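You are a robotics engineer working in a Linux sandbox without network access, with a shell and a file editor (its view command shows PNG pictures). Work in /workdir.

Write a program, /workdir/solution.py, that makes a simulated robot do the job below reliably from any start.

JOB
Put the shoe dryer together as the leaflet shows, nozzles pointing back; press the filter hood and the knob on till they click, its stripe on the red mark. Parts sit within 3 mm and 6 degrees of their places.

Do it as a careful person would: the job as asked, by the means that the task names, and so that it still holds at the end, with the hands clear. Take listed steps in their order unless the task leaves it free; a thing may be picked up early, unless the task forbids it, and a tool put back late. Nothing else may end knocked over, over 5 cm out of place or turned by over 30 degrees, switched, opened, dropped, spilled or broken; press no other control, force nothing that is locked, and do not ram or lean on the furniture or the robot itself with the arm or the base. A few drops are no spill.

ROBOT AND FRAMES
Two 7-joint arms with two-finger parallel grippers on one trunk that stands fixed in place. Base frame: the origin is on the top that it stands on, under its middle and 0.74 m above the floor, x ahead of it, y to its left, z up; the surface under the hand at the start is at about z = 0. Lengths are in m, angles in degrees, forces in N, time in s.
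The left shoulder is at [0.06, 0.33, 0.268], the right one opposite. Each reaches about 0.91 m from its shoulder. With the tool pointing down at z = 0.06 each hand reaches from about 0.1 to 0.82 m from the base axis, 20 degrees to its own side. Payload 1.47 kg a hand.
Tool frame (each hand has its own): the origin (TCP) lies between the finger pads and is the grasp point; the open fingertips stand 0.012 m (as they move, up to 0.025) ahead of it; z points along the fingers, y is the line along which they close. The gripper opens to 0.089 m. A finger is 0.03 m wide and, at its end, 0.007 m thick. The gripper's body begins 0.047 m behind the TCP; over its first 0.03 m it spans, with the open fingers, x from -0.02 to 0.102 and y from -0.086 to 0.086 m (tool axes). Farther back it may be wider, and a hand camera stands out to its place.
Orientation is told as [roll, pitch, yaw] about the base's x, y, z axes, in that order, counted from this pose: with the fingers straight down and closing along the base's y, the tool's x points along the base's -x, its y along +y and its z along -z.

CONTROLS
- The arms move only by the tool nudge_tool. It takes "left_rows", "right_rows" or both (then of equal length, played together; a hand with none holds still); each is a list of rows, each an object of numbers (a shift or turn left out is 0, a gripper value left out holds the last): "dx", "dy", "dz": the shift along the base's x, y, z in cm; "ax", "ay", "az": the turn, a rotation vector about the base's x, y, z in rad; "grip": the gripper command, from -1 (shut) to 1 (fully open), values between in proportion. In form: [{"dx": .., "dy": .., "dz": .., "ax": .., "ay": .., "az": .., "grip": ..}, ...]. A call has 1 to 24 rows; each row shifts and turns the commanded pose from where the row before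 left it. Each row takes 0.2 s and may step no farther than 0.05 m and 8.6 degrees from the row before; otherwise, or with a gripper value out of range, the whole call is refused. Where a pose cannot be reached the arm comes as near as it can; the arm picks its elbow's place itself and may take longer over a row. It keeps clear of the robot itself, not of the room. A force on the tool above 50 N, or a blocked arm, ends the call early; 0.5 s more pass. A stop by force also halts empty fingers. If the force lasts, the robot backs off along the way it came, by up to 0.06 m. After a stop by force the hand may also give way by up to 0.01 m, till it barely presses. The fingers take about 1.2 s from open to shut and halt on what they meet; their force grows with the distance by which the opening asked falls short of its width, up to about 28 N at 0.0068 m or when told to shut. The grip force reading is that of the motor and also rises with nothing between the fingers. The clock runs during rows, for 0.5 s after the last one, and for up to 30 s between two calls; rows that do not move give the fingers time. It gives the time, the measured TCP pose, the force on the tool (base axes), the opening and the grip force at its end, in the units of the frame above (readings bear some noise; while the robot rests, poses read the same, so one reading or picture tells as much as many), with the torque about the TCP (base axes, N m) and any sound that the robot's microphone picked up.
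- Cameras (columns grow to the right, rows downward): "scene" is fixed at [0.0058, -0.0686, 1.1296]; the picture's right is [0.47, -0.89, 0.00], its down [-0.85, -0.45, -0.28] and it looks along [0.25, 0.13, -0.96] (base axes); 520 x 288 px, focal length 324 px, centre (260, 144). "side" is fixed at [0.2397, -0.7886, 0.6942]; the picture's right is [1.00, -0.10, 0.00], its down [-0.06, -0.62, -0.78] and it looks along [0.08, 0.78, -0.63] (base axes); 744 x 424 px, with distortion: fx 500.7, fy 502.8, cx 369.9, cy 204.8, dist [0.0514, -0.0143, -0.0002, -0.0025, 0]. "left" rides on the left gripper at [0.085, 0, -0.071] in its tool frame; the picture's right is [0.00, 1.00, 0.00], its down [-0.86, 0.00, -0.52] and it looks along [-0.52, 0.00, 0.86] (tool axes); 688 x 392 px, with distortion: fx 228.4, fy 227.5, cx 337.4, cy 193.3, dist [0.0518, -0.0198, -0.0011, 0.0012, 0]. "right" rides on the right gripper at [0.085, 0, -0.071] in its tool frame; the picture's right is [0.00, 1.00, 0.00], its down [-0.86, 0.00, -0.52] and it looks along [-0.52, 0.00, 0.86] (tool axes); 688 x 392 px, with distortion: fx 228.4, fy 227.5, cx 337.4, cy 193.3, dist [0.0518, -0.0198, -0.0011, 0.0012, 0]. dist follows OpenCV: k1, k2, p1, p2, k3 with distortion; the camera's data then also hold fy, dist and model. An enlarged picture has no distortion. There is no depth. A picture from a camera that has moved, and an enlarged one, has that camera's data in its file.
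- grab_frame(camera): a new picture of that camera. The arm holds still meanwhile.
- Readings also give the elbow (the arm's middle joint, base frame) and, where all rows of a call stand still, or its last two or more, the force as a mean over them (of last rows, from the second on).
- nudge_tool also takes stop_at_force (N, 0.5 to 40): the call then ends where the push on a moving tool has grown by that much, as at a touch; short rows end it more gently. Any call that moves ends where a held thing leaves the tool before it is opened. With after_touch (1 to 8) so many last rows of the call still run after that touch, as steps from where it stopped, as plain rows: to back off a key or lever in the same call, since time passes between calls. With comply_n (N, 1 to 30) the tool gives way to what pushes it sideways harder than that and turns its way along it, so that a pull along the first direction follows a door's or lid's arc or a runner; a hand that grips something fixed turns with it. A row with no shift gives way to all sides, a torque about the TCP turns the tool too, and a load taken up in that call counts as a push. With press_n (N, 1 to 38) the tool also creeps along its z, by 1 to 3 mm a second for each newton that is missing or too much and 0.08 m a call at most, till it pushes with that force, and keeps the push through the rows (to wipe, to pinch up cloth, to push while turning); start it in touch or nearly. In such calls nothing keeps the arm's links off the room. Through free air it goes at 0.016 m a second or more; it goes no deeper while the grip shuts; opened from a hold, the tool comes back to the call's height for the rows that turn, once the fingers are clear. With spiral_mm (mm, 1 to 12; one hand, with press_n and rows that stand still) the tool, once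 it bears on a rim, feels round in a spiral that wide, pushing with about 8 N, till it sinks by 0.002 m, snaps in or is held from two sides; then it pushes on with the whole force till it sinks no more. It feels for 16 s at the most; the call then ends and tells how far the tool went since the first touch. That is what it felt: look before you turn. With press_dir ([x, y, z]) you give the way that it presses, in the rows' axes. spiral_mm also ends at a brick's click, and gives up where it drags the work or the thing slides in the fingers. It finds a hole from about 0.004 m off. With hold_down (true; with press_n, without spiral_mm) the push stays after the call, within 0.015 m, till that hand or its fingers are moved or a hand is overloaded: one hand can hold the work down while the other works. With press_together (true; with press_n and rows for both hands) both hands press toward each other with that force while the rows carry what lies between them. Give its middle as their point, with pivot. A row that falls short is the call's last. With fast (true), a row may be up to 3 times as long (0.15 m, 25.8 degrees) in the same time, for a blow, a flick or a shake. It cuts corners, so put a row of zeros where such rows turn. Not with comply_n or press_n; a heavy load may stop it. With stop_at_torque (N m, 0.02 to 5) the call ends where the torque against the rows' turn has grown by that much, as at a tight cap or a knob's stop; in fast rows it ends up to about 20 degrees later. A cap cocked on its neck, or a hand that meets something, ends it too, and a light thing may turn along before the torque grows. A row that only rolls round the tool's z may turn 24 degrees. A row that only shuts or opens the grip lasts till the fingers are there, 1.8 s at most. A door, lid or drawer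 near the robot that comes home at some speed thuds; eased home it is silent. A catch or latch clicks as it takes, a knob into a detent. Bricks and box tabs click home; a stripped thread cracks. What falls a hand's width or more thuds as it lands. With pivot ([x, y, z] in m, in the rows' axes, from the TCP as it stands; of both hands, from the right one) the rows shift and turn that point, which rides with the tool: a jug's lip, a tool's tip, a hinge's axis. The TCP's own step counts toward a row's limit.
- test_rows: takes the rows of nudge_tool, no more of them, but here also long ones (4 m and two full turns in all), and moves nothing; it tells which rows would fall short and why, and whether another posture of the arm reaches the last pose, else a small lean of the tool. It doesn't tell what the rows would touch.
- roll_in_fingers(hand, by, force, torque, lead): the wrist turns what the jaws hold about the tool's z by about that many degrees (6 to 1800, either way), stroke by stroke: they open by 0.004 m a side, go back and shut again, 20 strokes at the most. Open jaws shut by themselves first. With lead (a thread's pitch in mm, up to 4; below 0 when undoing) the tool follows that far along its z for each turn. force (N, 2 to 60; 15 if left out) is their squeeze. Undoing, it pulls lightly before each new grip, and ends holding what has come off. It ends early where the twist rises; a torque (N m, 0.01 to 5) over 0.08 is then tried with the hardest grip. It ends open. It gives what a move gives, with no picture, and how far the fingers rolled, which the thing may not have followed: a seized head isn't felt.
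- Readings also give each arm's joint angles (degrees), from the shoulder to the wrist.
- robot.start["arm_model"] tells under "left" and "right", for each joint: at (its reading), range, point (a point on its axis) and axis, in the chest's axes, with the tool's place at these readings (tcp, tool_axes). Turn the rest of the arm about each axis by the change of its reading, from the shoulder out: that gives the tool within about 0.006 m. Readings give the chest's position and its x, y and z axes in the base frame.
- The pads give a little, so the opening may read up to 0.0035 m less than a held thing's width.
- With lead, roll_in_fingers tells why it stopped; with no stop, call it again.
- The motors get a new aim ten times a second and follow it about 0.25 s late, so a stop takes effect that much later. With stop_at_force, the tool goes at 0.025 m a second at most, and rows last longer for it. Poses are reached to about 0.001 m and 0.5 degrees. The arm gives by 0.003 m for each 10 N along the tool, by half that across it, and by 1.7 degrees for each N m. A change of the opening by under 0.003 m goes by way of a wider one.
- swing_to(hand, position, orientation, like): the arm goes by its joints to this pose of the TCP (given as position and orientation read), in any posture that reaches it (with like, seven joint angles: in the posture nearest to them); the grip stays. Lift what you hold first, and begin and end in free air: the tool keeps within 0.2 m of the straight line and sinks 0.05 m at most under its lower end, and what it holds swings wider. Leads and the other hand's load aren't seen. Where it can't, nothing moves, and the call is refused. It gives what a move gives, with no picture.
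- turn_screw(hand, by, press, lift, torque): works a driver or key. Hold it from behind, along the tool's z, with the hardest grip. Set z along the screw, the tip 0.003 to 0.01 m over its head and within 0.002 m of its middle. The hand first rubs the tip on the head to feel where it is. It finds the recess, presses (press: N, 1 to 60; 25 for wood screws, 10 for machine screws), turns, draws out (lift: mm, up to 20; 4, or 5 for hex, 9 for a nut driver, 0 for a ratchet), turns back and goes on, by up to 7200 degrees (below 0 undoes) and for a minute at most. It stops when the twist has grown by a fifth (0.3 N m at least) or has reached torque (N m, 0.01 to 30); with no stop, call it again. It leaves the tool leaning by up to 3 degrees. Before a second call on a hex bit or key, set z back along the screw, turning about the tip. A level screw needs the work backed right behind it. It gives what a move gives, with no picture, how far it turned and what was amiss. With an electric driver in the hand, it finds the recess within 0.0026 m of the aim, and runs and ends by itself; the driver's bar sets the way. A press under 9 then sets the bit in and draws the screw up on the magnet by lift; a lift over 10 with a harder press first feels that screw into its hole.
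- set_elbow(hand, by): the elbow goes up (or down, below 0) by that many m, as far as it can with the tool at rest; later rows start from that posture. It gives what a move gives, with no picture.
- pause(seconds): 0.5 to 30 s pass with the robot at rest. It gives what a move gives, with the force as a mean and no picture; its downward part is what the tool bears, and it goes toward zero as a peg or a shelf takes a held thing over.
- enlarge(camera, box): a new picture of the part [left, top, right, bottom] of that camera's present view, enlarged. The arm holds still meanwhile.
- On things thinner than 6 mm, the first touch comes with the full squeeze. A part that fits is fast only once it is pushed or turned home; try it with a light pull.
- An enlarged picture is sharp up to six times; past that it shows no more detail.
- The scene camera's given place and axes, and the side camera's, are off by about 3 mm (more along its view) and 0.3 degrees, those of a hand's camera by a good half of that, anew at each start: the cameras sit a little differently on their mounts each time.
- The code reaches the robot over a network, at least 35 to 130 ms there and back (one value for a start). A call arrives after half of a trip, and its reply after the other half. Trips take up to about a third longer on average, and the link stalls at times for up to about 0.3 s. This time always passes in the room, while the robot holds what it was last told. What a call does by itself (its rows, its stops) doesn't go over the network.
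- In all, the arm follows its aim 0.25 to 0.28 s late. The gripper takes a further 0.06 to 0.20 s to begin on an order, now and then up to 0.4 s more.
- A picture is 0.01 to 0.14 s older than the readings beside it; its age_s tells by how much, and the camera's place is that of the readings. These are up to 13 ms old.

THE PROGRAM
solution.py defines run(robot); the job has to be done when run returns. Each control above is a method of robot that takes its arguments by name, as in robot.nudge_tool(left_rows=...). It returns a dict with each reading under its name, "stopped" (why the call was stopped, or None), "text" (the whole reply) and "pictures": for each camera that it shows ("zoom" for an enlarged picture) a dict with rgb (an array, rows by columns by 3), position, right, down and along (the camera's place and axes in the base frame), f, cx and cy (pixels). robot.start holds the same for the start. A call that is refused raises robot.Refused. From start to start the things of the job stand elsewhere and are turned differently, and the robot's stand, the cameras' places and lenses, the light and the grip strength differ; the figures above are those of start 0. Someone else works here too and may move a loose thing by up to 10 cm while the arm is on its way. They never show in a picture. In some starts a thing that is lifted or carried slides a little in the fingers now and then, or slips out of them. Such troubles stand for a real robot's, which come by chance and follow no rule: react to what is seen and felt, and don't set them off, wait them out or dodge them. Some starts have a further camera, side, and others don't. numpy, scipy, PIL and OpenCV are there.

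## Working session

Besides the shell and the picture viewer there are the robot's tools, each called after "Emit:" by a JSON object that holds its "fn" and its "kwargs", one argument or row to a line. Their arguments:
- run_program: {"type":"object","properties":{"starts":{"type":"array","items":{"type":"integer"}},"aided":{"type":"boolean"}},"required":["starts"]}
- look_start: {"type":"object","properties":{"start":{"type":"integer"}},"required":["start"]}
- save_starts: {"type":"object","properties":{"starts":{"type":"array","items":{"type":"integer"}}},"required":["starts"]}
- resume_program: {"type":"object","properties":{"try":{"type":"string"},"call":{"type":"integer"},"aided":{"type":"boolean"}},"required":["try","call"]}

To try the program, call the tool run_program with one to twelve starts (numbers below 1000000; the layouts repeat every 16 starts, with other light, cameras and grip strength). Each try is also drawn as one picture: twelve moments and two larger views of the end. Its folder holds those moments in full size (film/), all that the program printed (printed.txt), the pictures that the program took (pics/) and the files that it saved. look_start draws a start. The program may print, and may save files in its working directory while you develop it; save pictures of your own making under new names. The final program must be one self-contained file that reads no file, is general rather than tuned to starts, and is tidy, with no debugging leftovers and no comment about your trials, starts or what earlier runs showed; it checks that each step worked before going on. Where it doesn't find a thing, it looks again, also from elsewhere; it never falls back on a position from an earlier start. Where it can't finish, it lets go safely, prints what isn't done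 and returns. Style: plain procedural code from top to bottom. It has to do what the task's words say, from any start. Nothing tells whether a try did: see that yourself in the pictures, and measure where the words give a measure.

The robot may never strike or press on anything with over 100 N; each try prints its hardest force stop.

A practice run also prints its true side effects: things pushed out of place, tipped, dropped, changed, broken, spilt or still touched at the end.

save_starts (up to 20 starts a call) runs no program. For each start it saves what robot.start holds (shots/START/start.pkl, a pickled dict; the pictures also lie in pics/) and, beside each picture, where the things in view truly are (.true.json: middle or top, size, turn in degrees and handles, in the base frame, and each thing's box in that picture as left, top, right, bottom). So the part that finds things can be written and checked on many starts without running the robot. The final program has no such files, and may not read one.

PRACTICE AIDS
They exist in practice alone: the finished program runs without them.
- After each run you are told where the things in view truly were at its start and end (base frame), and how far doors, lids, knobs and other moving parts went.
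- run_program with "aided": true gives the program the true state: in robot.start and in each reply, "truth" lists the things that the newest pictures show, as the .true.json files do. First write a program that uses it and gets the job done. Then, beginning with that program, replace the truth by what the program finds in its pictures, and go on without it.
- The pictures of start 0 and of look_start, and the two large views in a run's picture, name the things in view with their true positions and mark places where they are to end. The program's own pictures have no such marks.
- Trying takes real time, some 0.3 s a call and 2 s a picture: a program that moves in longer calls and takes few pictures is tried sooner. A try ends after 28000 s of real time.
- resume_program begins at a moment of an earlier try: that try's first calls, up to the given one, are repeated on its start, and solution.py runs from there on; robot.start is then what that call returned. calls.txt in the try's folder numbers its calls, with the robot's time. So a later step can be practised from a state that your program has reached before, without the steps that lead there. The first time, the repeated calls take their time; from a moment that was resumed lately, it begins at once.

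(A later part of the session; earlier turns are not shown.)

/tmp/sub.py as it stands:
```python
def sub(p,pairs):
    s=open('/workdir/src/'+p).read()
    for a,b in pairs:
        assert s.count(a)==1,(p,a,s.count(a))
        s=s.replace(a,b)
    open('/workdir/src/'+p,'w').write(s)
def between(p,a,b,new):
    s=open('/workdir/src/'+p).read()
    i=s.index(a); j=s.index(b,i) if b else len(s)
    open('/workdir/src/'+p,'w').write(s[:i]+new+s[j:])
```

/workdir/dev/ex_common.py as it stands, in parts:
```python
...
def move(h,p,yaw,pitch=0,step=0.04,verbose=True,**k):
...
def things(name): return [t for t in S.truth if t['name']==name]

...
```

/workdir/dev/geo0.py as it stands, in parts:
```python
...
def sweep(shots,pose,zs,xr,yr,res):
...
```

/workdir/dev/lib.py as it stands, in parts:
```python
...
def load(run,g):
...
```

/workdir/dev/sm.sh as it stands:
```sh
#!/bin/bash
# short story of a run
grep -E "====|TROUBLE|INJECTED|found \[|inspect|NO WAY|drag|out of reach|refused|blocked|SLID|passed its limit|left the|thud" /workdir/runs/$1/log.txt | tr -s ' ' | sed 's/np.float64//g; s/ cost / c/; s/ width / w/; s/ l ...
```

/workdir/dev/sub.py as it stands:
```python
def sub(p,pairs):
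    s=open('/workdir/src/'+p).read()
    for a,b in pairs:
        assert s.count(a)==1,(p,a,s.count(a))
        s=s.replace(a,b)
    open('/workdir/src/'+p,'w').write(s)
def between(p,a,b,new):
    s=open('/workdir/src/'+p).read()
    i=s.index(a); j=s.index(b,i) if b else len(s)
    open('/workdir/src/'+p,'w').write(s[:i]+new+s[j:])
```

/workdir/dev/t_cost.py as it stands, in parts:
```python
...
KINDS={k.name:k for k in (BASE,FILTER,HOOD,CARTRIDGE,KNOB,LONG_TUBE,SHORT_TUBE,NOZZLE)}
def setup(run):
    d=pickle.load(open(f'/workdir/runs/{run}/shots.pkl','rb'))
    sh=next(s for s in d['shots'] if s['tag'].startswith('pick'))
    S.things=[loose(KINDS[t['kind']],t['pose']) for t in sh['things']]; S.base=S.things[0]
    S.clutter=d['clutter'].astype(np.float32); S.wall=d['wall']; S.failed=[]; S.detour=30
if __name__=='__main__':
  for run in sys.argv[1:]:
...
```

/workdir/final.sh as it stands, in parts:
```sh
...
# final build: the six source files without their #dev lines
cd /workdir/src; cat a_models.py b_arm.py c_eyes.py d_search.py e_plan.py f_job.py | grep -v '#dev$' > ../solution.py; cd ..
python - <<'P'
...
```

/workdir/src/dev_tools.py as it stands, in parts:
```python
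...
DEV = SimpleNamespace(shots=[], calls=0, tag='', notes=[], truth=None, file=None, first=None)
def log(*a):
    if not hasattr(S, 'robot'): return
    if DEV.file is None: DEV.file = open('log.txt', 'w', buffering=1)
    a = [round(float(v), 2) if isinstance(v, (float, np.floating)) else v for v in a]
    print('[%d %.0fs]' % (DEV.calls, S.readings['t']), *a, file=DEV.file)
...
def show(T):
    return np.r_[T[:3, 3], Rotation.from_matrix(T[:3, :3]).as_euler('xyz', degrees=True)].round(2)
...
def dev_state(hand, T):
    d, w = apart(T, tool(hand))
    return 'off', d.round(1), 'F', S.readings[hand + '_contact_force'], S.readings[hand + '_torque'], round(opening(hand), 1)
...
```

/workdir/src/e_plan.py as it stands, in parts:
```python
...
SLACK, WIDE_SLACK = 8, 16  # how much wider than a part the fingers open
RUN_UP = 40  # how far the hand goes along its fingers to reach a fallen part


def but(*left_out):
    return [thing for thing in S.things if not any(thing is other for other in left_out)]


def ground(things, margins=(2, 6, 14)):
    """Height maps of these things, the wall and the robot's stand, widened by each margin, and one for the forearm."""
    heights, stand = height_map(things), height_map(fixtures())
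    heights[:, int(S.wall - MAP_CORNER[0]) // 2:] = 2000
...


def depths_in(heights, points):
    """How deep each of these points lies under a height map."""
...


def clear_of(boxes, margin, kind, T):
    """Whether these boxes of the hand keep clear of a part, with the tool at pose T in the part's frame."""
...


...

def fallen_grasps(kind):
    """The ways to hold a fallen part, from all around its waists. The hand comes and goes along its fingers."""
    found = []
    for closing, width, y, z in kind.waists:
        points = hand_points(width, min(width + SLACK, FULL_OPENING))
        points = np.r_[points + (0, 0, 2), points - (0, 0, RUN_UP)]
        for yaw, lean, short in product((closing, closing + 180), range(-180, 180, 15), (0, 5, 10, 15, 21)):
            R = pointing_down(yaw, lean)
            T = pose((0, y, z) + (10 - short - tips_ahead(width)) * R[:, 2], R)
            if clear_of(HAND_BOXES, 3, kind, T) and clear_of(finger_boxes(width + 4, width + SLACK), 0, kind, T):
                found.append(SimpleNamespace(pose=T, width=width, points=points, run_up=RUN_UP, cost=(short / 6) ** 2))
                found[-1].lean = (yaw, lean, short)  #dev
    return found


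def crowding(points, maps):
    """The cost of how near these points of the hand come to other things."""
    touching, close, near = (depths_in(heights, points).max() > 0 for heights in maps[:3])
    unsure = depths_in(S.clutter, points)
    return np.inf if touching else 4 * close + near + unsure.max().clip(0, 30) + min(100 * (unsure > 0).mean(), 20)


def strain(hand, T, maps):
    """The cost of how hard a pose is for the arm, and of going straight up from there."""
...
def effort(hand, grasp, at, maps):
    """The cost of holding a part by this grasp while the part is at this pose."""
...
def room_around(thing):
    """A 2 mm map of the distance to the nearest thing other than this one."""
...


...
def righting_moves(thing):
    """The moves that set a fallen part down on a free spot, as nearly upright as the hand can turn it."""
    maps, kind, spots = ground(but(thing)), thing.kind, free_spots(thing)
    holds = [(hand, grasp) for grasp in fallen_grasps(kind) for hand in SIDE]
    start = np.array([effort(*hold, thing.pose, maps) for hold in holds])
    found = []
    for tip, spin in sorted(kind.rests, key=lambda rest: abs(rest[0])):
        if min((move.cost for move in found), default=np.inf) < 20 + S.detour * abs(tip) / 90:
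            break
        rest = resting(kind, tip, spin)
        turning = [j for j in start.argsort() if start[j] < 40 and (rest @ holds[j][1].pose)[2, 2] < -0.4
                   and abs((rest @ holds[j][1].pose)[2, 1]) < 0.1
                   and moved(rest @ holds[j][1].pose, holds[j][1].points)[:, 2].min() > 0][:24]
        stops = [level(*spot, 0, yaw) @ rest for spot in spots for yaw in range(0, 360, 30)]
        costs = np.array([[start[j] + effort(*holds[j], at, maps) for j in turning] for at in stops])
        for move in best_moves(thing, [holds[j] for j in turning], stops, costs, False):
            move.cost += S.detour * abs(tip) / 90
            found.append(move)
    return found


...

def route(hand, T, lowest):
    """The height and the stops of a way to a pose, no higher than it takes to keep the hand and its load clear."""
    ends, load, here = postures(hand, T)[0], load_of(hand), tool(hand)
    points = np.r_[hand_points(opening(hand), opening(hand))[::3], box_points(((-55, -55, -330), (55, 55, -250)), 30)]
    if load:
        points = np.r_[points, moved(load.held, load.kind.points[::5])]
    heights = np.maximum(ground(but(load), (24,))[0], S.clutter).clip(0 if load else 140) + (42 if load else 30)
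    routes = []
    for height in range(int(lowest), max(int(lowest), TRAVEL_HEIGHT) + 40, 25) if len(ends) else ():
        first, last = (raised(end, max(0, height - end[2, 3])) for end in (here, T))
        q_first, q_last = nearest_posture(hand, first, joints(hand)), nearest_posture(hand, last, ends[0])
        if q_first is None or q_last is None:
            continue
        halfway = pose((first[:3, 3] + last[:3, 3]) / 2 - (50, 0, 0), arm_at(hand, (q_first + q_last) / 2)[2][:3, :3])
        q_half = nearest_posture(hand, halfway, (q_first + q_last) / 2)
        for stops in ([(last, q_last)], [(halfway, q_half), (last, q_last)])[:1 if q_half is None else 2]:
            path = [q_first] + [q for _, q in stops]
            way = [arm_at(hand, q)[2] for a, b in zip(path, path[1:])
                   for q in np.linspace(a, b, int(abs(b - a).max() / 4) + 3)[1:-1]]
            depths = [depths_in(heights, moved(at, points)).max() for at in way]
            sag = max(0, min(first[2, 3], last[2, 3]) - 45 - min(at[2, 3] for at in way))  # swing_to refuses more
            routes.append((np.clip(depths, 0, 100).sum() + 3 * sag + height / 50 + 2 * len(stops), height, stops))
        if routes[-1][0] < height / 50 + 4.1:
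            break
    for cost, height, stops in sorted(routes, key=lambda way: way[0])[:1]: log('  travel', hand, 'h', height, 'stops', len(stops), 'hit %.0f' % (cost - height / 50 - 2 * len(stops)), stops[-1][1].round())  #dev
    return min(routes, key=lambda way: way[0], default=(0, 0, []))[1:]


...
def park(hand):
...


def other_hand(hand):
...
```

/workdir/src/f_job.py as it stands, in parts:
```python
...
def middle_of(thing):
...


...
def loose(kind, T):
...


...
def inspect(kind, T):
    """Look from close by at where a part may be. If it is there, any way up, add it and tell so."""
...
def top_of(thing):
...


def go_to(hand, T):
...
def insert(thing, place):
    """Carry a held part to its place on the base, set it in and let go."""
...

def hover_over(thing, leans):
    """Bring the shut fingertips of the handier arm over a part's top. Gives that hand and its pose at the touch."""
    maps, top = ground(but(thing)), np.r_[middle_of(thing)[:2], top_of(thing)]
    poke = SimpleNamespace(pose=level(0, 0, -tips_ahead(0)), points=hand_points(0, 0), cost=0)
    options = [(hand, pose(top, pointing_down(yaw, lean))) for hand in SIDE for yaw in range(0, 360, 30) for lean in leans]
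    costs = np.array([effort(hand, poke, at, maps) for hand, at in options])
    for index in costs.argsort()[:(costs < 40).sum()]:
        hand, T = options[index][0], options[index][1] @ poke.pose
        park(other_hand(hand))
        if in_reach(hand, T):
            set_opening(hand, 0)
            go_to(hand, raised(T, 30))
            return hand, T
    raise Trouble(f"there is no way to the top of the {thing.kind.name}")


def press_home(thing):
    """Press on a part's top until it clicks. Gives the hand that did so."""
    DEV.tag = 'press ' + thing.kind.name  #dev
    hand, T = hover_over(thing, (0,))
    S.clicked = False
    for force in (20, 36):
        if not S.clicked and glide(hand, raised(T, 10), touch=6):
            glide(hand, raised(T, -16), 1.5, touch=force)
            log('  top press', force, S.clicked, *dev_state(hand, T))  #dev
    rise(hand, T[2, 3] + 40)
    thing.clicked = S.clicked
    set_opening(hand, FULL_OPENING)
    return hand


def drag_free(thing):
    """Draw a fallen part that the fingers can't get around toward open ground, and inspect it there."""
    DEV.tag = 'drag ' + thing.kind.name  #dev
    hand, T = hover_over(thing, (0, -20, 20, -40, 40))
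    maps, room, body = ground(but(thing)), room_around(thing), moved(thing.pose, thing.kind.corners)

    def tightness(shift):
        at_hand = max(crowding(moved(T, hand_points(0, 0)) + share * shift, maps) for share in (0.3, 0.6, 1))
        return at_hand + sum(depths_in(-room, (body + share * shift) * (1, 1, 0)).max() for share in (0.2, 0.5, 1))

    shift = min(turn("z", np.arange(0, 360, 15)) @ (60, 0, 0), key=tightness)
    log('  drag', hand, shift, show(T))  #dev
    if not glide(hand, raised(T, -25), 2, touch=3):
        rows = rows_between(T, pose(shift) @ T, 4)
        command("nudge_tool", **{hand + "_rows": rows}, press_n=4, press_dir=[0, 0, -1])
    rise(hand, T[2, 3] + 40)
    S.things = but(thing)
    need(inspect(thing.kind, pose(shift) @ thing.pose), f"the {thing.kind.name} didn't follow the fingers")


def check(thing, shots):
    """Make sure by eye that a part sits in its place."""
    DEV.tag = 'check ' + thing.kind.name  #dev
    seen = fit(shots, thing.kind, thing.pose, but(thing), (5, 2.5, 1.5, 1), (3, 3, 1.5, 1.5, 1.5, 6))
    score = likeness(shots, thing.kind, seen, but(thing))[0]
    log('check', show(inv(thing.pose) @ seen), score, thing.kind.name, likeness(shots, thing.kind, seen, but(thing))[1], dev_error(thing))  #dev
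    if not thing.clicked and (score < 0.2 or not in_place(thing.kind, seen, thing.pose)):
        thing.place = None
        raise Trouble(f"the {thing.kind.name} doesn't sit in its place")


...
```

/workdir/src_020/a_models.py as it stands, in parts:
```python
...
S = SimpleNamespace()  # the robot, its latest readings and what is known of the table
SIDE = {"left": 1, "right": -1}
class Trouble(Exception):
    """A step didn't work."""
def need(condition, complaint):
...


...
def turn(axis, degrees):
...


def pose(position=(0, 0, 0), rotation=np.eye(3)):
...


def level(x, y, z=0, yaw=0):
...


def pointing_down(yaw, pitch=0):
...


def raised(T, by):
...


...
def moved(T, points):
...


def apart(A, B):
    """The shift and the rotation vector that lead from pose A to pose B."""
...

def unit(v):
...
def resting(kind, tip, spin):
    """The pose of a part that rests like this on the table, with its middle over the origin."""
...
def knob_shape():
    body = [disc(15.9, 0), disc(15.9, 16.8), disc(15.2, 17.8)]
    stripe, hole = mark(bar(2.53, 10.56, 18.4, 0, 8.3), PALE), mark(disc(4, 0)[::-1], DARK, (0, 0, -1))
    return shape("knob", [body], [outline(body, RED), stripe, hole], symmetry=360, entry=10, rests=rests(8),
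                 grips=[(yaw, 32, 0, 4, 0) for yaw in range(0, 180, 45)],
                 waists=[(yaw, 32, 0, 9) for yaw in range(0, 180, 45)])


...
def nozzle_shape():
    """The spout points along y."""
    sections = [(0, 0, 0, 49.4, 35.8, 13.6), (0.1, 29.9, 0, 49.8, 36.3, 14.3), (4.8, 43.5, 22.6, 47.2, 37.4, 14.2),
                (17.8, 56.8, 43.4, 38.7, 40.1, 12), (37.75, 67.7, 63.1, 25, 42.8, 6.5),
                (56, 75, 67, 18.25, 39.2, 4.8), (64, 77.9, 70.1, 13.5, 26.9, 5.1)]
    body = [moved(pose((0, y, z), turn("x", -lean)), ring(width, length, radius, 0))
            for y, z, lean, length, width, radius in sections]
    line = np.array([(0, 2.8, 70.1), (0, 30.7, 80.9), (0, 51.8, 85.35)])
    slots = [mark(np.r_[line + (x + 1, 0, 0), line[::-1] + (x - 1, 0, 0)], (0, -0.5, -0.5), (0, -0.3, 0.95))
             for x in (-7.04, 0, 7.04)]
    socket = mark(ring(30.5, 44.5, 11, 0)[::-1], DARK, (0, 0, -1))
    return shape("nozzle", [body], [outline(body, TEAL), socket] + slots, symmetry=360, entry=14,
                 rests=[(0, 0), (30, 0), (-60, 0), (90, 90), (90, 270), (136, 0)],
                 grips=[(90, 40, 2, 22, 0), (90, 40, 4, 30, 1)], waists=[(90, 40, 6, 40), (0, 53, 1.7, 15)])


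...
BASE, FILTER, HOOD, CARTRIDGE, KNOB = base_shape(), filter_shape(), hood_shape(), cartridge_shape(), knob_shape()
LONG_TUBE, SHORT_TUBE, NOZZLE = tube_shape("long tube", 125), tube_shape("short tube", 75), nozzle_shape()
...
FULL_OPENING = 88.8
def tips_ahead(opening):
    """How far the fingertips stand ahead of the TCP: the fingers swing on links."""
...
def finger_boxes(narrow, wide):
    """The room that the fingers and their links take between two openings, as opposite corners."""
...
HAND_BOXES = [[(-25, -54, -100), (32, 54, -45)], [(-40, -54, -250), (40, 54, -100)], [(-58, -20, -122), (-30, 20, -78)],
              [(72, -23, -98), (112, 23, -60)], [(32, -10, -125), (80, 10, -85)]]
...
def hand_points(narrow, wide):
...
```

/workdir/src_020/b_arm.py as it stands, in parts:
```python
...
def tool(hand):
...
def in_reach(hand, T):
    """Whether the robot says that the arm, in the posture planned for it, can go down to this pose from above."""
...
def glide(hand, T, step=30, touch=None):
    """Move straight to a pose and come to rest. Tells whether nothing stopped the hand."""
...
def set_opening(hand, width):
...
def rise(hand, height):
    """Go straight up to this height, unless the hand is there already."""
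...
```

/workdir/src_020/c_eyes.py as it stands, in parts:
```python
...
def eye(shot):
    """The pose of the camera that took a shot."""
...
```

```bash
cd /workdir; dev/sm.sh 023_start46 0 99999 140 | grep -v "inspect\|out of reach" | awk '{c=substr($1,2)+0; if (c>150) print}' | head -64
```

```text
[212 389s] found [228.4 43.3 0. 0. 0. 153.3] E(0 -1 -1|0)
[217 403s] ==== filter hood right c5.34 l0 w53 [228.4 43.3] 
[248 448s] ==== cartridge right c0.06 l0 w25 [ 503.8 -435.9] 
[256 467s] ==== cartridge right c0.04 l0 w25 [ 503.4 -435.9] 
[270 496s] nudge_tool heard: thud
[272 500s] INJECTED SLIP cartridge 93.88 4
[272 500s] TROUBLE the cartridge slipped from the fingers
[341 620s] found [ 531.3 -502.3 0. 0. 0. -162.7] E(-1 0 -1|0)
[361 656s] found [ 458.3 -252.2 13.1 89.8 -0.1 -154.9] E(0 0 0|0 tilt90)
[361 656s] NO WAY to right cartridge [ 458.3 -252.2 13.1 89.8 -0.1 -154.9]
[367 675s] drag right [30. 52. 0.] [ 449.9 -234.3 50. 180. 0. 180. ]
[391 721s] found [ 474.7 -242. 12.9 89.3 8.4 -151.4] E(0 0 0|0 tilt90)
[391 721s] NO WAY to right cartridge [ 474.7 -242. 12.9 89.3 8.4 -151.4]
[397 739s] drag right [15.5 58. 0. ] [ 465.2 -224.6 50. 180. 0. 150. ]
[423 785s] found [ 485.6 -229.8 13.4 90.2 -7.2 -149.8] E(0 0 0|0 tilt90)
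[425 785s] ==== cartridge right c49.87 l(90, 75, 21) w25 VIA [ 485.6 -229.8] [ 186.9 -570.1 12.5 90. 0. 60. ]
[439 818s] TROUBLE the fingers missed the cartridge
[514 942s] found [ 484.8 -231.5 12.9 88.8 -2.1 -148.9] E(0 0 0|0 tilt90)
[521 960s] ==== cartridge right c53.72 l(270, -90, 21) w25 VIA [ 484.8 -231.5] [ 178.2 -580. 12.5 90. 0. 90. ]
[534 984s] TROUBLE the fingers missed the cartridge
[607 1105s] found [ 487.4 -229.8 12.8 89. -17.1 -148.7] E(0 0 0|0 tilt90)
[613 1119s] ==== cartridge right c68.28 l(270, -60, 15) w25 VIA [ 487.3 -229.8] [ 207.9 -562.9 12.5 90. 0. -30. ]
[659 1203s] found [ 206.8 -560.6 13.3 89.4 15.4 -30.8] E(0 0 0|0 tilt90)
[661 1203s] ==== cartridge right c16.7 l(90, 60, 15) w25 VIA [ 206.8 -560.6] [ 198. -580. 0. 0. 0. 150.]
[675 1234s] swing refused sag 4 dev 7 [-70. 5. -2. 137. 13. 70. 45.] [ -95. 23. 7. 124. 26. 89. -162.]
[708 1294s] found [ 197.9 -578.2 0. 0. 0. 9.3] E(0 0 0|-13)
[710 1294s] ==== cartridge right c0.13 l0 w25 [ 197.9 -578.2] 
[740 1349s] ==== knob right c11.7 l45 w32 [ 143.1 -240.3] 
[770 1407s] ==== long tube right c0.3 l0 w34 [ 217.9 -162.9] 
[804 1464s] ==== long tube left c0.13 l0 w34 [471.9 267.1] 
[834 1511s] ==== short tube right c1.31 l0 w48 [ 254.8 -434.5] 
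[865 1559s] ==== short tube left c0.48 l0 w48 [490.8 90.2] 
[878 1583s] nudge_tool heard: thud
[880 1587s] INJECTED SLIP short tube 119.4 1
[880 1587s] TROUBLE the short tube slipped from the fingers
[952 1716s] found [525.4 131.9 24.1 89.9 -0.2 138.9] E(0 0 0|0 tilt90)
[954 1716s] ==== short tube left c40.98 l(90, 60, 0) w34 VIA [525.4 131.9] [246. 150. 0. 0. 0. 150.]
[974 1769s] held 0.18 0.8 0.66 SLID [ 0.7 -0. 10.3 -0. 3.3 -0. ] 34.0 E(-1 -1 -1|0 tilt4)
[1000 1808s] found [246.6 150.7 0. 0. 0. 150.8] E(0 0 -1|1)
[1002 1808s] ==== short tube left c0.64 l0 w48 [246.6 150.7] 
[1032 1858s] ==== nozzle left c0.3 l0 w40 [419.3 180. ] 
[1064 1913s] ==== nozzle right c0.04 l0 w40 [ 531.8 -502.7] 
[1079 1943s] INJECTED SLIP nozzle 155.5 8
[1079 1943s] TROUBLE the nozzle slipped from the fingers
[1149 2066s] found [ 478.3 -287.2 63.6 157.4 15. -47.6] E(0 0 2|0 tilt153)
[1169 2106s] found [ 360.5 -443.8 22.4 -60.1 0.3 -39.5] E(-1 -1 0|0 tilt60)
[1171 2106s] ==== nozzle right c49.75 l(270, -135, 5) w40 VIA [ 478.3 -287.2] [ 566.1 -486.3 49.6 136. 0. -150. ]
[1189 2146s] held 0.35 0.4 0.49 SLID [-6.3 0.2 3.5 -0. -0. -0.3] 38.4 E(0 0 1|0 tilt135)
[1216 2187s] found [ 564.7 -485.4 51.4 138.9 0.1 -150.2] E(0 -1 1|0 tilt138)
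[1218 2187s] ==== nozzle right c4.65 l(90, -30, 0) w40 VIA [ 360.5 -443.8] [ 358.8 -390. 0. 0. 0. 90. ]
[1268 2276s] found [ 359.2 -390.1 0. 0. 0. 89.7] E(0 0 -1|0)
[1270 2276s] ==== nozzle right c39.05 l(90, 90, 21) w40 VIA [ 564.7 -485.4] [402.9 172. 12.3 30. 0. 90. ]
[1285 2311s] swing_to heard: thud | stopped (right hand): the held thing left the tool; the commanded pose is now the measured one
[1291 2333s] TROUBLE the nozzle slipped from the fingers
[1362 2455s] found [459.1 -81.3 51.3 138.6 -0. -1.5] E(0 0 1|-1 tilt138)
[1362 2455s] NO WAY to right nozzle [459.1 -81.3 51.3 138.6 -0. -1.5]
[1367 2473s] drag right [ 30. -52. 0.] [ 462.1 -117.5 90.5 180. 20. 60. ]
[1391 2515s] found [458.5 -79.7 50.9 138.2 -0.2 -1.2] E(0 1 1|0 tilt138)
[1391 2515s] NO WAY to right nozzle [458.5 -79.7 50.9 138.2 -0.2 -1.2]
[1396 2534s] drag right [ 30. -52. 0.] [ 461.8 -116. 90.1 180. 20. 60. ]
[1420 2576s] found [458.4 -78.2 50.9 138.3 -0.3 -1.2] E(0 0 1|0 tilt138)
[1420 2576s] NO WAY to right nozzle [458.4 -78.2 50.9 138.3 -0.3 -1.2]
[1425 2593s] drag right [ 30. -52. 0.] [ 461.7 -114.5 90.2 180. 20. 60. ]
[1449 2634s] found [458.2 -75.9 51. 138.2 -0.2 -1. ] E(-1 1 1|0 tilt138)
```

```bash
cd /workdir; cat dev/v.py | head -30; ls runs/023_start46/film; cat dev/t_right.py | head -40
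```

```text
from lib import *
exec(source())
d=load(sys.argv[1],globals()); calls=[int(c) for c in sys.argv[2].split(',')]
ims=[]
for c in calls:
    s=min(d['shots'],key=lambda s:abs(s.call-c)); S.things=s.things
    items=[(t.kind,t.pose,but(t),(255,0,255) if t.hand else (0,255,0)) for t in s.things] if len(sys.argv)<4 else []
    ims.append(overlay(s,items,globals()))
mont(ims,2 if len(ims)<7 else 3,'/workdir/pics/m.png')
00_0s.png
01_140s.png
02_446s.png
03_962s.png
04_1464s.png
05_2227s.png
06_3377s.png
07_4161s.png
08_5124s.png
09_6300s.png
10_8149s.png
11_9248s.png
from lib import *
exec(source())
K={v:k for k,v in NAMES.items()}; KIND={k.name:k for k,_ in PARTS}
for run in sys.argv[1:]:
    d=load(run,globals())
    wide=[sort_colours(s,True) for s in d['shots'] if s.tag=='after']
    S.things=wide[0].things; S.base=S.things[0]; F=[]
    for tag in sorted({s.tag for s in d['shots'] if s.tag.startswith('close')}):
        ss=[s for s in d['shots'] if s.tag==tag]; kind=KIND[K[tag.split(' ',2)[2]]]
        w=[sort_colours(s,False) for s in ss[::2]]; z=ss[1::2]
        if not z: continue
        A=np.zeros((3,3)); b=np.zeros(3)
        for s in z:
            r=unit(eye(s)[:3,:3]@np.r_[(np.array([344,196])-s.centre)/s.f,1]); P=np.eye(3)-np.outer(r,r); A+=P; b+=P@eye(s)[:3,3]
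        spot=np.linalg.solve(A,b); near=norm(map_places(4)-spot[:2],axis=2)<50
        f=fallen_poses(w,z,kind,1,[(0,near),(60,near)])
        F.append(loose(kind,fit(z,kind,f[0][1],S.things,(3,2,1.5),LYING)))
    S.clutter=clutter_map(wide,S.things+F)
    pickle.dump(dict(base=S.base.pose,wall=S.wall,clutter=S.clutter,F=[(t.kind.name,t.pose) for t in F]),open(f'/workdir/dev/fall_{run[-2:]}.pkl','wb'))
```

```bash
cd /workdir/dev; python v.py 023_start46 1140,1215,1355,1360; dev=1; cd ..; dev/sm.sh 023_start46 1450 99999 120 | grep -v "inspect\|out of reach\|NO WAY\|drag" | awk 'NR%9==0 || /====|TROUBLE/' | head -24; cat dev/t_right2.py | head -30
```

```text
[1659 3054s] TROUBLE the nozzle didn't follow the fingers
[1757 3242s] found [ 470.8 -119.6 50.3 138.3 16.1 -6.5] E(0 0 1|0 tilt136)
[1847 3429s] TROUBLE the nozzle didn't follow the fingers
[2064 3863s] found [ 474.2 -114.9 50.4 138.1 15.3 -8.8] E(0 0 1|0 tilt136)
[2336 4431s] found [ 455. -133. 65.2 159.1 -0. -1.5] E(0 0 1|-1 tilt159)
[2606 4992s] found [ 455. -133.3 65. 159.1 0.1 -0.9] E(-1 0 1|0 tilt159)
[2818 5426s] TROUBLE the parts don't get to their places
[2887 5554s] found [ 455.2 -133.2 65.1 159. 0. -0.6] E(0 0 1|-1 tilt159)
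[3156 6111s] found [ 455.1 -133.8 65.2 159.2 0.1 -0. ] E(0 0 1|0 tilt159)
[3422 6651s] found [ 455.5 -134.1 65.5 159.2 0.1 0.2] E(0 0 1|0 tilt159)
[3680 7176s] found [ 455.6 -134. 65.2 159. -0.2 0.1] E(0 1 1|0 tilt159)
[3768 7353s] TROUBLE the parts don't get to their places
[3953 7718s] found [ 456. -134.4 65.5 159.2 0.1 0.7] E(0 0 2|0 tilt159)
[4211 8246s] found [ 456.1 -134.5 65.2 159.2 -0. 0.8] E(0 0 1|0 tilt159)
[4470 8771s] found [ 456.3 -134.8 64.9 159.1 -0.1 0.9] E(0 0 1|0 tilt159)
[4704 9238s] TROUBLE the parts don't get to their places
from lib import *
exec(source())
KIND={k.name:k for k,_ in PARTS}; S.failed=[]
d=pickle.load(open(f'/workdir/dev/fall_{sys.argv[1]}.pkl','rb')); S.wall=d['wall']; S.clutter=d['clutter']; S.base=loose(BASE,d['base'])
for name,T in d['F']:
    t=loose(KIND[name],T); S.things=[S.base,t]; t0=time.time(); ms=righting_moves(t)
    print(name,moved(T,t.kind.middle).round(),'tilt %d'%np.degrees(np.arccos(T[2,2])),'%.0fs'%(time.time()-t0),len(ms),[(m.hand[0],round(float(m.cost),1),m.grasp.lean,int(np.degrees(np.arccos(-(T@m.grasp.pose)[2,2]))),int(np.degrees(np.arccos(m.to[2,2].clip(-1,1))))) for m in ms[:1]])
```

View /workdir/pics/m.png

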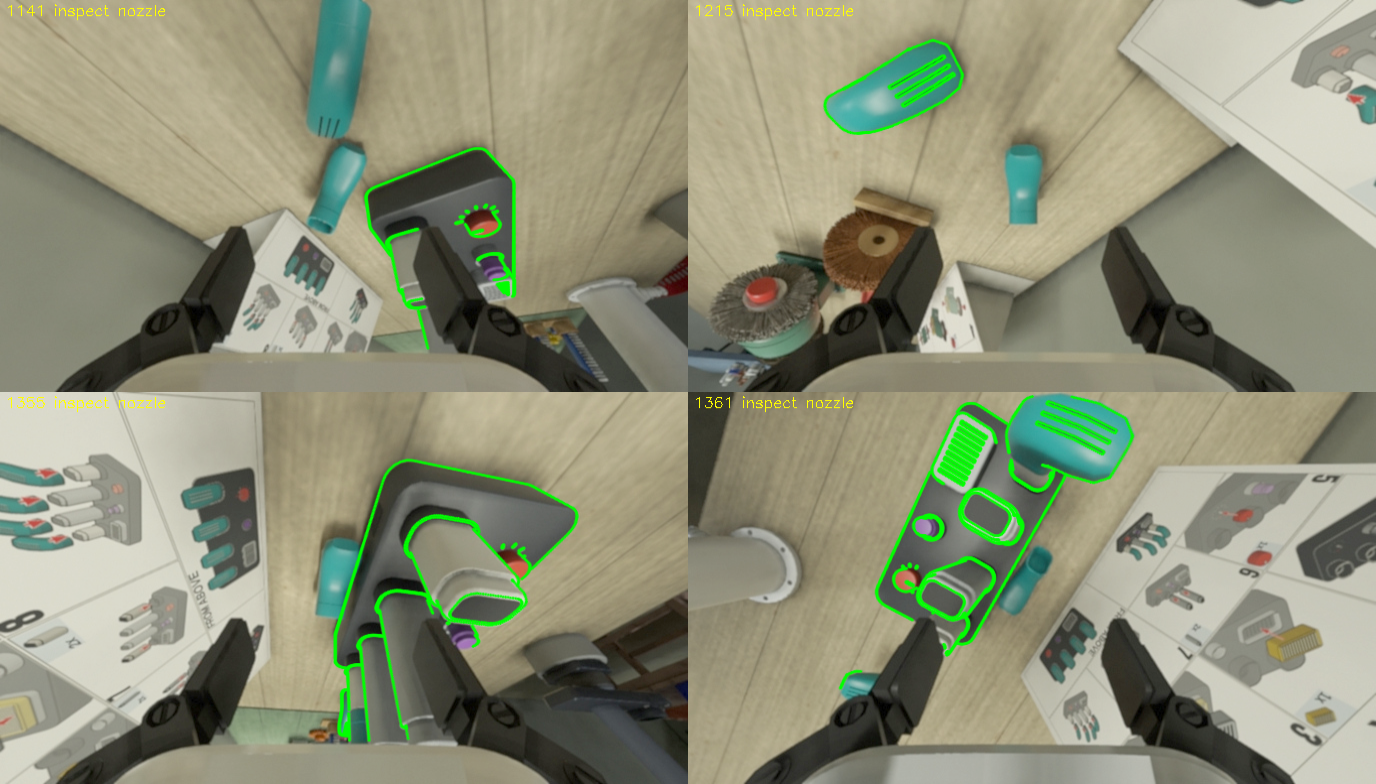

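```bash
cd /workdir/dev; python - <<'E'
from sub import *
between('e_plan.py','def fallen_grasps(kind):','def crowding(','''def fallen_grasps(thing):
    """The ways to hold a fallen part, from all around its most level waists. The hand comes along its fingers."""
    kind, found = thing.kind, []
    slopes = [abs((thing.pose[:3, :3] @ pointing_down(waist[0]))[2, 1]) for waist in kind.waists]
    for closing, width, y, z in (waist for waist, slope in zip(kind.waists, slopes) if slope < min(slopes) + 0.2):
        points = hand_points(width, min(width + SLACK, FULL_OPENING))
        points = np.r_[points + (0, 0, 2), points - (0, 0, RUN_UP)]
        for yaw, lean, short, aside in product((closing, closing + 180), range(-180, 180, 15), (0, 5, 10, 15), (0, -7, 7)):
            R = pointing_down(yaw, lean)
            T = pose((0, y, z) + R @ (aside, 0, 10 - short - tips_ahead(width)), R)
            if (thing.pose @ T)[2, 2] > -0.4:
                continue
            body = moved(inv(T), kind.points)
            bite = tips_ahead(width) - body[(abs(body[:, 0]) < 12) & (abs(body[:, 1]) > width / 2 - 1), 2].min(initial=99)
            if bite > 6 and clear_of(HAND_BOXES, 3, kind, T) and clear_of(finger_boxes(width + 4, width + SLACK), 0, kind, T):
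                cost = (short / 6) ** 2 + abs(aside) / 3 + max(0, 13 - bite) ** 2 / 3
                found.append(SimpleNamespace(pose=T, width=width, points=points, run_up=RUN_UP, cost=cost))
                found[-1].lean = (yaw, lean, short, aside, int(bite))  #dev
    return found


''')
sub('e_plan.py',[('for grasp in fallen_grasps(kind) for','for grasp in fallen_grasps(thing) for'),
('''            move.cost += S.detour * abs(tip) / 90
''','''            move.cost += S.detour * abs(tip) / 90 + norm((move.to - thing.pose)[:2, 3]) / 100
''')])
sub('a_models.py',[('waists=[(yaw, 32, 0, 9) for yaw in range(0, 180, 45)])','waists=[(yaw, 32, 0, 9) for yaw in range(0, 180, 15)])'),
('waists=[(90, 40, 6, 40), (0, 53, 1.7, 15)])','waists=[(90, 40, 6, 40), (90, 37, 2, 28), (0, 53, 1.7, 15)])')])
E
cat > t_right3.py <<'E'
from t_cost import *
def story(t):
    out=[]
    for n in range(4):
        t0=time.time(); ms=sorted(righting_moves(t),key=lambda m:m.cost)
        if not ms: out.append('NONE %ds'%(time.time()-t0)); break
        m=ms[0]; tl=lambda T:int(round(np.degrees(np.arccos(np.clip(T[2,2],-1,1)))))
        out.append('%s%.0f %s lean %d>%d tilt>%d %ds'%(m.hand[0],m.cost,str(m.grasp.lean).replace(' ',''),180-tl(t.pose@m.grasp.pose),180-tl(m.to@m.grasp.pose),tl(m.to),time.time()-t0))
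        t.pose=m.to
        if m.to[2,2]>0.99: break
    return ' | '.join(out)
if __name__=='__main__':
    setup('022_start41'); base=S.base
    for name,tip,spin in [('knob',90,8),('knob',180,0),('cartridge',90,14),('cartridge',180,0),('nozzle',136,0),('nozzle',159,0),('nozzle',90,90),('nozzle',-60,0),('nozzle',30,0),('filter',180,0),('filter',90,0),('filter hood',180,0),('filter hood',90,90),('short tube',90,0),('long tube',90,90),('short tube',180,0)][int(sys.argv[1])::2]:
        k=KINDS[name]; t=loose(k,level(400,320,0,-50)@resting(k,tip,spin)); S.things=[base,t]
        print(name,tip,spin,story(t),flush=True)
E
(python t_right3.py 0 > /tmp/a.txt 2>&1 &  python t_right3.py 1 > /tmp/b.txt 2>&1; wait); cat /tmp/a.txt /tmp/b.txt | cut -c1-200
```

```text
knob 90 8 l31 (270,-90,0,0,14) lean 8>0 tilt>90 1s | r38 (90,60,10,7,8) lean 30>60 tilt>0 0s
cartridge 90 14 l41 (270,-90,5,0,8) lean 14>0 tilt>90 1s | r30 (90,60,10,0,9) lean 30>60 tilt>0 0s
nozzle 136 0 l32 (270,-75,15,7,23) lean 61>45 tilt>30 1s | l5 (270,-15,10,0,37) lean 15>15 tilt>0 2s
nozzle 90 90 l14 (0,60,10,0,14) lean 30>60 tilt>0 1s
nozzle 30 0 l4 (270,0,5,0,34) lean 30>0 tilt>0 2s
filter 90 0 l21 (90,60,10,7,19) lean 30>60 tilt>0 0s
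filter hood 90 90 l13 (180,-30,10,0,19) lean 60>30 tilt>0 1s
long tube 90 90 l11 (180,-60,5,0,19) lean 30>60 tilt>0 2s
knob 180 0 l50 (90,-120,10,7,8) lean 60>30 tilt>90 3s | r38 (270,60,10,7,8) lean 30>60 tilt>0 0s
cartridge 180 0 l47 (90,150,15,0,14) lean 30>60 tilt>90 3s | r27 (90,60,10,0,9) lean 30>60 tilt>0 0s
nozzle 159 0 l47 (270,-150,0,0,40) lean 9>14 tilt>136 2s | r37 (90,90,0,0,26) lean 46>60 tilt>30 1s | r4 (270,0,5,0,34) lean 30>0 tilt>0 2s
nozzle -60 0 l5 (90,-45,0,0,24) lean 15>45 tilt>0 2s
filter 180 0 l41 (0,150,10,0,18) lean 30>60 tilt>90 1s | r26 (0,60,10,7,27) lean 30>60 tilt>0 1s
filter hood 180 0 l41 (0,150,10,0,20) lean 30>60 tilt>90 2s | l16 (0,60,15,0,29) lean 30>60 tilt>0 1s
short tube 90 0 l10 (270,-60,5,0,25) lean 30>60 tilt>0 2s
short tube 180 0 l41 (270,-120,0,0,32) lean 60>30 tilt>90 3s | r21 (90,60,0,0,33) lean 30>60 tilt>0 2s
```

```bash
cd /workdir/dev; python - <<'E'
from sub import *
sub('a_models.py',[('waists=[(yaw, 32, 0, 9) for yaw in range(0, 180, 15)])','waists=[(yaw, 32, 0, 9) for yaw in range(0, 180, 45)])')])
sub('e_plan.py',[('''def fallen_grasps(thing):
''','''def roll_of(thing):
    """How far a round part on its side has rolled from where its first waist is level."""
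    lying = thing.kind in (CARTRIDGE, KNOB) and abs(thing.pose[2, 2]) < 0.95
    return np.degrees(np.arctan2(thing.pose[2, 1], thing.pose[2, 0])) if lying else 0


def fallen_grasps(thing):
'''),
('''    slopes = [abs((thing.pose[:3, :3] @ pointing_down(waist[0]))[2, 1]) for waist in kind.waists]
    for closing, width, y, z in (waist for waist, slope in zip(kind.waists, slopes) if slope < min(slopes) + 0.2):
''','''    waists = np.add(kind.waists, (roll_of(thing), 0, 0, 0))
    slopes = abs((thing.pose[:3, :3] @ pointing_down(waists[:, 0]))[:, 2, 1])
    for closing, width, y, z in waists[slopes < slopes.min() + 0.2]:
'''),
('rest = resting(kind, tip, spin)\n','rest = resting(kind, tip, spin - roll_of(thing))\n'),
('''def route(hand, T, lowest):''','''def pokes(tip, leans):
    """The ways to bring the shut fingertips to a point, each as a hand and its pose."""
    return [(hand, pose(tip + (0, 0, 15 * abs(np.sin(np.radians(lean)))), pointing_down(yaw, lean)) @ level(0, 0, -tips_ahead(0)))
            for hand, yaw, lean in product(SIDE, range(0, 360, 30), leans)]


def sweeps(thing):
    """The ways to push a part toward open ground, each as cost, hand, the pose behind the part and the shift."""
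    maps, with_it, room = ground(but(thing)), ground(S.things), room_around(thing)
    body, middle, ways = moved(thing.pose, thing.kind.points[::5]), middle_of(thing), []
    for way in turn("z", np.arange(0, 360, 15)) @ (1, 0, 0):
        rubbing = [(depths_in(np.maximum(maps[0], S.clutter), body + far * way) > 0).mean() for far in range(0, 180, 20)]
        ends = [(max(0, 90 - depths_in(room, (body + 20 * steps * way) * (1, 1, 0)).min()) / 2 + steps, 20 * steps)
                for steps in range(2, 9) if max(rubbing[:steps + 1]) < rubbing[0] + 0.03]
        ways += [(*min(ends), way)] if ends else []
    found = []
    for cost, far, way in sorted(ways, key=lambda item: item[0])[:10]:
        behind = middle + (((body - middle) @ way).min() - 22) * way
        for hand, T in pokes(np.r_[behind[:2], body[:, 2].min() + 7], (0, -20, 20, -40, 40)):
            total, shift = cost + effort(hand, POKE, T, with_it), (far + 12) * way
            if total < 100:
                total += max(effort(hand, POKE, pose(share * shift) @ T, maps) for share in (0.25, 0.5, 0.75, 1))
                found.append((total, hand, T, shift))
    return sorted((sweep for sweep in found if sweep[0] < 130), key=lambda sweep: sweep[0])


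def route(hand, T, lowest):'''),
('''RUN_UP = 40  # how far the hand goes along its fingers to reach a fallen part
''','''RUN_UP = 40  # how far the hand goes along its fingers to reach a fallen part
POKE = SimpleNamespace(pose=np.eye(4), points=hand_points(0, 0), cost=0)
'''),
])
between('f_job.py','def hover_over(','def check(','''def press_home(thing):
    """Press on a part's top with shut fingers until it clicks. Gives the hand that did so."""
    DEV.tag = 'press ' + thing.kind.name  #dev
    maps, options = ground(but(thing)), pokes(np.r_[middle_of(thing)[:2], top_of(thing)], (0,))
    costs = np.array([effort(hand, POKE, T, maps) for hand, T in options])
    for hand, T in (options[index] for index in costs.argsort() if costs[index] < 60):
        park(other_hand(hand))
        if in_reach(hand, T):
            break
    else:
        raise Trouble(f"there is no way to the top of the {thing.kind.name}")
    set_opening(hand, 0)
    go_to(hand, raised(T, 30))
    S.clicked = False
    for force in (20, 36):
        if not S.clicked and glide(hand, raised(T, 10), touch=6):
            glide(hand, raised(T, -16), 1.5, touch=force)
            log('  top press', force, S.clicked, *dev_state(hand, T))  #dev
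    rise(hand, T[2, 3] + 40)
    thing.clicked = S.clicked
    set_opening(hand, FULL_OPENING)
    return hand


def push_free(thing):
    """Push a part that the fingers can't get around toward open ground, and inspect it there."""
    DEV.tag = 'push ' + thing.kind.name  #dev
    for cost, hand, T, shift in sweeps(thing):
        park(other_hand(hand))
        if in_reach(hand, T) and in_reach(hand, pose(shift) @ T):
            break
    else:
        raise Trouble(f"there is no way to the {thing.kind.name}")
    log('  sweep', cost, hand, shift, show(T))  #dev
    set_opening(hand, 0)
    go_to(hand, raised(T, top_of(thing) + 50 - T[2, 3]))
    S.failed.append((hand, T))  # should the part stay, another way is tried next
    if glide(hand, T, touch=5):
        glide(hand, pose(shift) @ T, 5, touch=6)
        glide(hand, pose(-5 * unit(shift)) @ tool(hand))
    rise(hand, top_of(thing) + 50)
    S.things = but(thing)
    gone = 0.8 * apart(T, tool(hand))[0] * (1, 1, 0)
    need(inspect(thing.kind, pose(gone) @ thing.pose), f"the {thing.kind.name} didn't follow the fingers")


''')
sub('f_job.py',[('        drag_free(thing)','        push_free(thing)')])
E
cat > t_sweep.py <<'E'
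from t_right3 import *
def at_call(run,call):
    d=pickle.load(open(f'/workdir/runs/{run}/shots.pkl','rb'))
    sh=next(s for s in d['shots'] if s['call']>call)
    S.things=[loose(KINDS[t['kind']],t['pose']) for t in sh['things']]; S.base=S.things[0]
    for t,u in zip(S.things,sh['things']): t.place=u['place']
    S.clutter=d['clutter'].astype(np.float32); S.wall=d['wall']; S.failed=[]; S.detour=30
def P(x): return pose(x[:3],Rotation.from_euler('xyz',x[3:],degrees=True).as_matrix())
if __name__=='__main__':
  for call,kind,x in [(1365,NOZZLE,[459.1,-81.3,51.3,138.6,0,-1.5]),(2400,NOZZLE,[455,-133,65.2,159.1,0,-1.5]),(365,CARTRIDGE,[458.3,-252.2,13.1,89.8,-0.1,-154.9])]:
    at_call('023_start46',call); t=loose(kind,P(x)); S.things=[o for o in S.things if norm(middle_of(o)-middle_of(t))>45]+[t]
    for n in range(3):
        ms=[m for m in righting_moves(t) if m.cost<90]
        if ms: print('  ',story(t)); break
        t0=time.time(); sw=sweeps(t); print(kind.name,middle_of(t).round(),len(sw),'%ds'%(time.time()-t0),[(round(c),h,show(T).round(),s.round()) for c,h,T,s in sw[:1]])
        if not sw: break
        t.pose=pose(sw[0][3]*0.9)@t.pose
E
python t_sweep.py 2>&1 | cut -c1-220;  python t_right3.py 0 | head -2 | cut -c1-200
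```

```text
nozzle [ 458. -125.   33.] 0 0s []
nozzle [ 454. -167.   33.] 0 0s []
cartridge [ 450. -234.   13.] 0 0s []
knob 90 8 l30 (np.float64(262.0),-90,0,0,14) lean 0>0 tilt>90 1s | r39 (np.float64(82.0),60,10,7,7) lean 30>60 tilt>0 0s
cartridge 90 14 l21 (np.float64(76.0),60,10,0,9) lean 30>60 tilt>0 0sTraceback (most recent call last):
  File "/workdir/dev/t_right3.py", line 16, in <module>
    print(name,tip,spin,story(t),flush=True)
    ~~~~~^^^^^^^^^^^^^^^^^^^^^^^^^^^^^^^^^^^
BrokenPipeError: [Errno 32] Broken pipe
Exception ignored on flushing sys.stdout:
BrokenPipeError: [Errno 32] Broken pipe
```

```bash
cd /workdir/dev; python - <<'E'
from sub import *
sub('e_plan.py',[('(0, 5, 10, 15), (0, -7, 7)):','(0, 4, 8, 11, 15), (0, -4, 4, -8, 8)):'),
('cost = (short / 6) ** 2 + abs(aside) / 3 + max(0, 13 - bite) ** 2 / 3','cost = (short / 7) ** 2 + abs(aside) / 4 + max(0, 12 - bite) ** 2 / 4'),
('found[-1].lean = (yaw, lean, short, aside, int(bite))','found[-1].lean = (int(yaw), lean, short, aside, int(bite))')])
E
cat > /tmp/dbg.py <<'E'
import sys; sys.path.insert(0,'/workdir/dev')
from t_sweep import *
for call,kind,x in [(1365,NOZZLE,[459.1,-81.3,51.3,138.6,0,-1.5]),(365,CARTRIDGE,[458.3,-252.2,13.1,89.8,-0.1,-154.9])]:
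    at_call('023_start46',call); thing=t=loose(kind,P(x)); S.things=[o for o in S.things if norm(middle_of(o)-middle_of(t))>45]+[t]
    maps, with_it, room = ground(but(thing)), ground(S.things), room_around(thing)
    body, middle = moved(thing.pose, thing.kind.points[::5]), middle_of(thing)
    for a in (0,45,90,255,270,285,300):
        way=turn('z',a)@(1,0,0)
        print(a,np.round([(depths_in(np.maximum(maps[0], S.clutter), body + far * way) > 0).mean()*100 for far in range(0, 180, 20)]), np.round([(depths_in(S.clutter, body + far * way) > 0).mean()*100 for far in range(0, 180, 20)]))
    print(S.clutter[int(middle[1]+900)//2, (420+200)//2:(560+200)//2:4])
E
python /tmp/dbg.py; python t_right3.py 0 2>&1 | head -2 | cut -c1-200
```

```text
0 [  0.   0.   0.   0.  41.  66. 100. 100. 100.] [  0.   0.   0.   0.  41.  66. 100. 100. 100.]
45 [  0.   0.   0.   0.   0.  13.  47.  61. 100.] [  0.   0.   0.   0.   0.  13.  47.  61. 100.]
90 [ 0.  0.  0.  2.  7. 15. 20. 21. 21.] [0. 0. 0. 0. 0. 0. 0. 0. 0.]
255 [ 0.  8. 28. 38. 43. 39. 35. 28. 19.] [0. 0. 0. 0. 0. 0. 0. 0. 0.]
270 [0. 0. 0. 0. 0. 0. 0. 0. 0.] [0. 0. 0. 0. 0. 0. 0. 0. 0.]
285 [0. 0. 0. 0. 0. 0. 0. 0. 0.] [0. 0. 0. 0. 0. 0. 0. 0. 0.]
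300 [ 0.  0.  0.  0.  0.  0.  0. 17. 29.] [ 0.  0.  0.  0.  0.  0.  0. 17. 29.]
[  0.   0.   0.   0.   0.   0.   0.   0.   0.   0.   0.   0.   0.   0.   0.   0.  90. 200.]
0 [  2.   0.   0.   0.  10.  72. 100. 100. 100.] [  0.   0.   0.   0.  10.  72. 100. 100. 100.]
45 [ 2.  0.  0.  0.  0.  0. 18. 65. 96.] [ 0.  0.  0.  0.  0.  0. 18. 65. 96.]
90 [2. 2. 2. 2. 2. 2. 2. 2. 2.] [0. 0. 0. 0. 0. 0. 0. 0. 0.]
255 [  2.  11.   0.   6.  43.  79. 100.  78.  52.] [0. 0. 0. 0. 0. 0. 0. 0. 0.]
270 [ 2.  2.  0.  3. 31. 69. 56. 13.  0.] [0. 0. 0. 0. 0. 0. 0. 0. 0.]
285 [2. 0. 0. 0. 0. 1. 0. 0. 0.] [0. 0. 0. 0. 0. 0. 0. 0. 0.]
300 [2. 0. 0. 0. 0. 0. 0. 0. 0.] [0. 0. 0. 0. 0. 0. 0. 0. 0.]
[ 0.  0.  0.  0.  0.  0.  0.  0.  0.  0.  0.  0.  0.  0.  0.  0. 60. 80.]
knob 90 8 l30 (262,-90,0,0,14) lean 0>0 tilt>90 1s | r29 (82,60,8,8,9) lean 30>60 tilt>0 0s
cartridge 90 14 l14 (76,60,8,-4,10) lean 30>60 tilt>0 1s
```

```bash
cat > /tmp/dbg.py <<'E'
import sys; sys.path.insert(0,'/workdir/dev')
from t_sweep import *
for call,kind,x in [(1365,NOZZLE,[459.1,-81.3,51.3,138.6,0,-1.5]),(365,CARTRIDGE,[458.3,-252.2,13.1,89.8,-0.1,-154.9])]:
    at_call('023_start46',call); thing=t=loose(kind,P(x)); S.things=[o for o in S.things if norm(middle_of(o)-middle_of(t))>45]+[t]
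    print([(o.kind.name[:4],middle_of(o)[:2].round()) for o in S.things if norm(middle_of(o)-middle_of(t))<200])
    maps, with_it, room = ground(but(thing)), ground(S.things), room_around(thing)
    body, middle = moved(thing.pose, thing.kind.points[::5]), middle_of(thing)
    for a in (270,285,300):
        way=turn('z',a)@(1,0,0); behind = middle + (((body - middle) @ way).min() - 22) * way
        R=[]
        for hand,T in pokes(np.r_[behind[:2], body[:, 2].min() + 7], (0, -10,10,-20, 20, -40, 40)):
            pts=moved(T,POKE.points); d=depths_in(with_it[0],pts)
            R.append((round(float(effort(hand,POKE,T,with_it))) if d.max()<=0 and np.isfinite(strain(hand,T,with_it)) else 999,round(float(d.max())),hand[0],show(T)[3:].round(),pts[d.argmax()].round(), round(float(min(999,crowding(pts,with_it))))))
        print(a,behind.round(),*sorted(R,key=lambda r:r[:2])[:2])
E
cd /workdir/dev; python /tmp/dbg.py | sed 's/array//g' | cut -c1-260
```

```text
[('base', ([ 349., -105.])), ('filt', ([307., -17.])), ('filt', ([307., -17.])), ('long', ([389., -66.])), ('long', ([ 389., -144.])), ('shor', ([ 389., -222.])), ('knob', ([ 307., -200.])), ('cart', ([ 307., -117.])), ('shor', ([389.,  12.])), ('nozz', ([ 458
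270 [458. -41.  33.] (999, 12, 'l', ([180., -40., 180.]), ([471., -62.,  56.]), 999) (999, 12, 'l', ([180.,  40.,  -0.]), ([471., -62.,  56.]), 999)
285 [436. -44.  33.] (999, 34, 'l', ([180.,  40.,  -0.]), ([431., -44.,  22.]), 999) (999, 34, 'r', ([180.,  40.,  -0.]), ([431., -44.,  22.]), 999)
300 [418. -56.  33.] (999, 172, 'l', ([-180.,  -40., -150.]), ([436.,  -5.,  43.]), 999) (999, 172, 'l', ([180.,  40.,  30.]), ([436.,  -5.,  43.]), 999)
[('base', ([ 349., -105.])), ('nozz', ([ 416., -351.])), ('cart', ([ 450., -234.]))]
270 [ 450. -190.   13.] (5, -1, 'r', ([180.,   0., 180.]), ([ 418., -230.,   77.]), 5) (6, -8, 'r', ([180., -10., 180.]), ([ 465., -190.,    8.]), 5)
285 [ 439. -192.   13.] (999, 34, 'l', ([180., -40., 180.]), ([ 433., -192.,   22.]), 999) (999, 34, 'l', ([-180.,  -40., -150.]), ([ 430., -189.,   22.]), 999)
300 [ 429. -197.   13.] (999, 39, 'l', ([180., -40., 180.]), ([ 429., -197.,   17.]), 999) (999, 39, 'l', ([180.,  40.,  -0.]), ([ 429., -197.,   17.]), 999)
```

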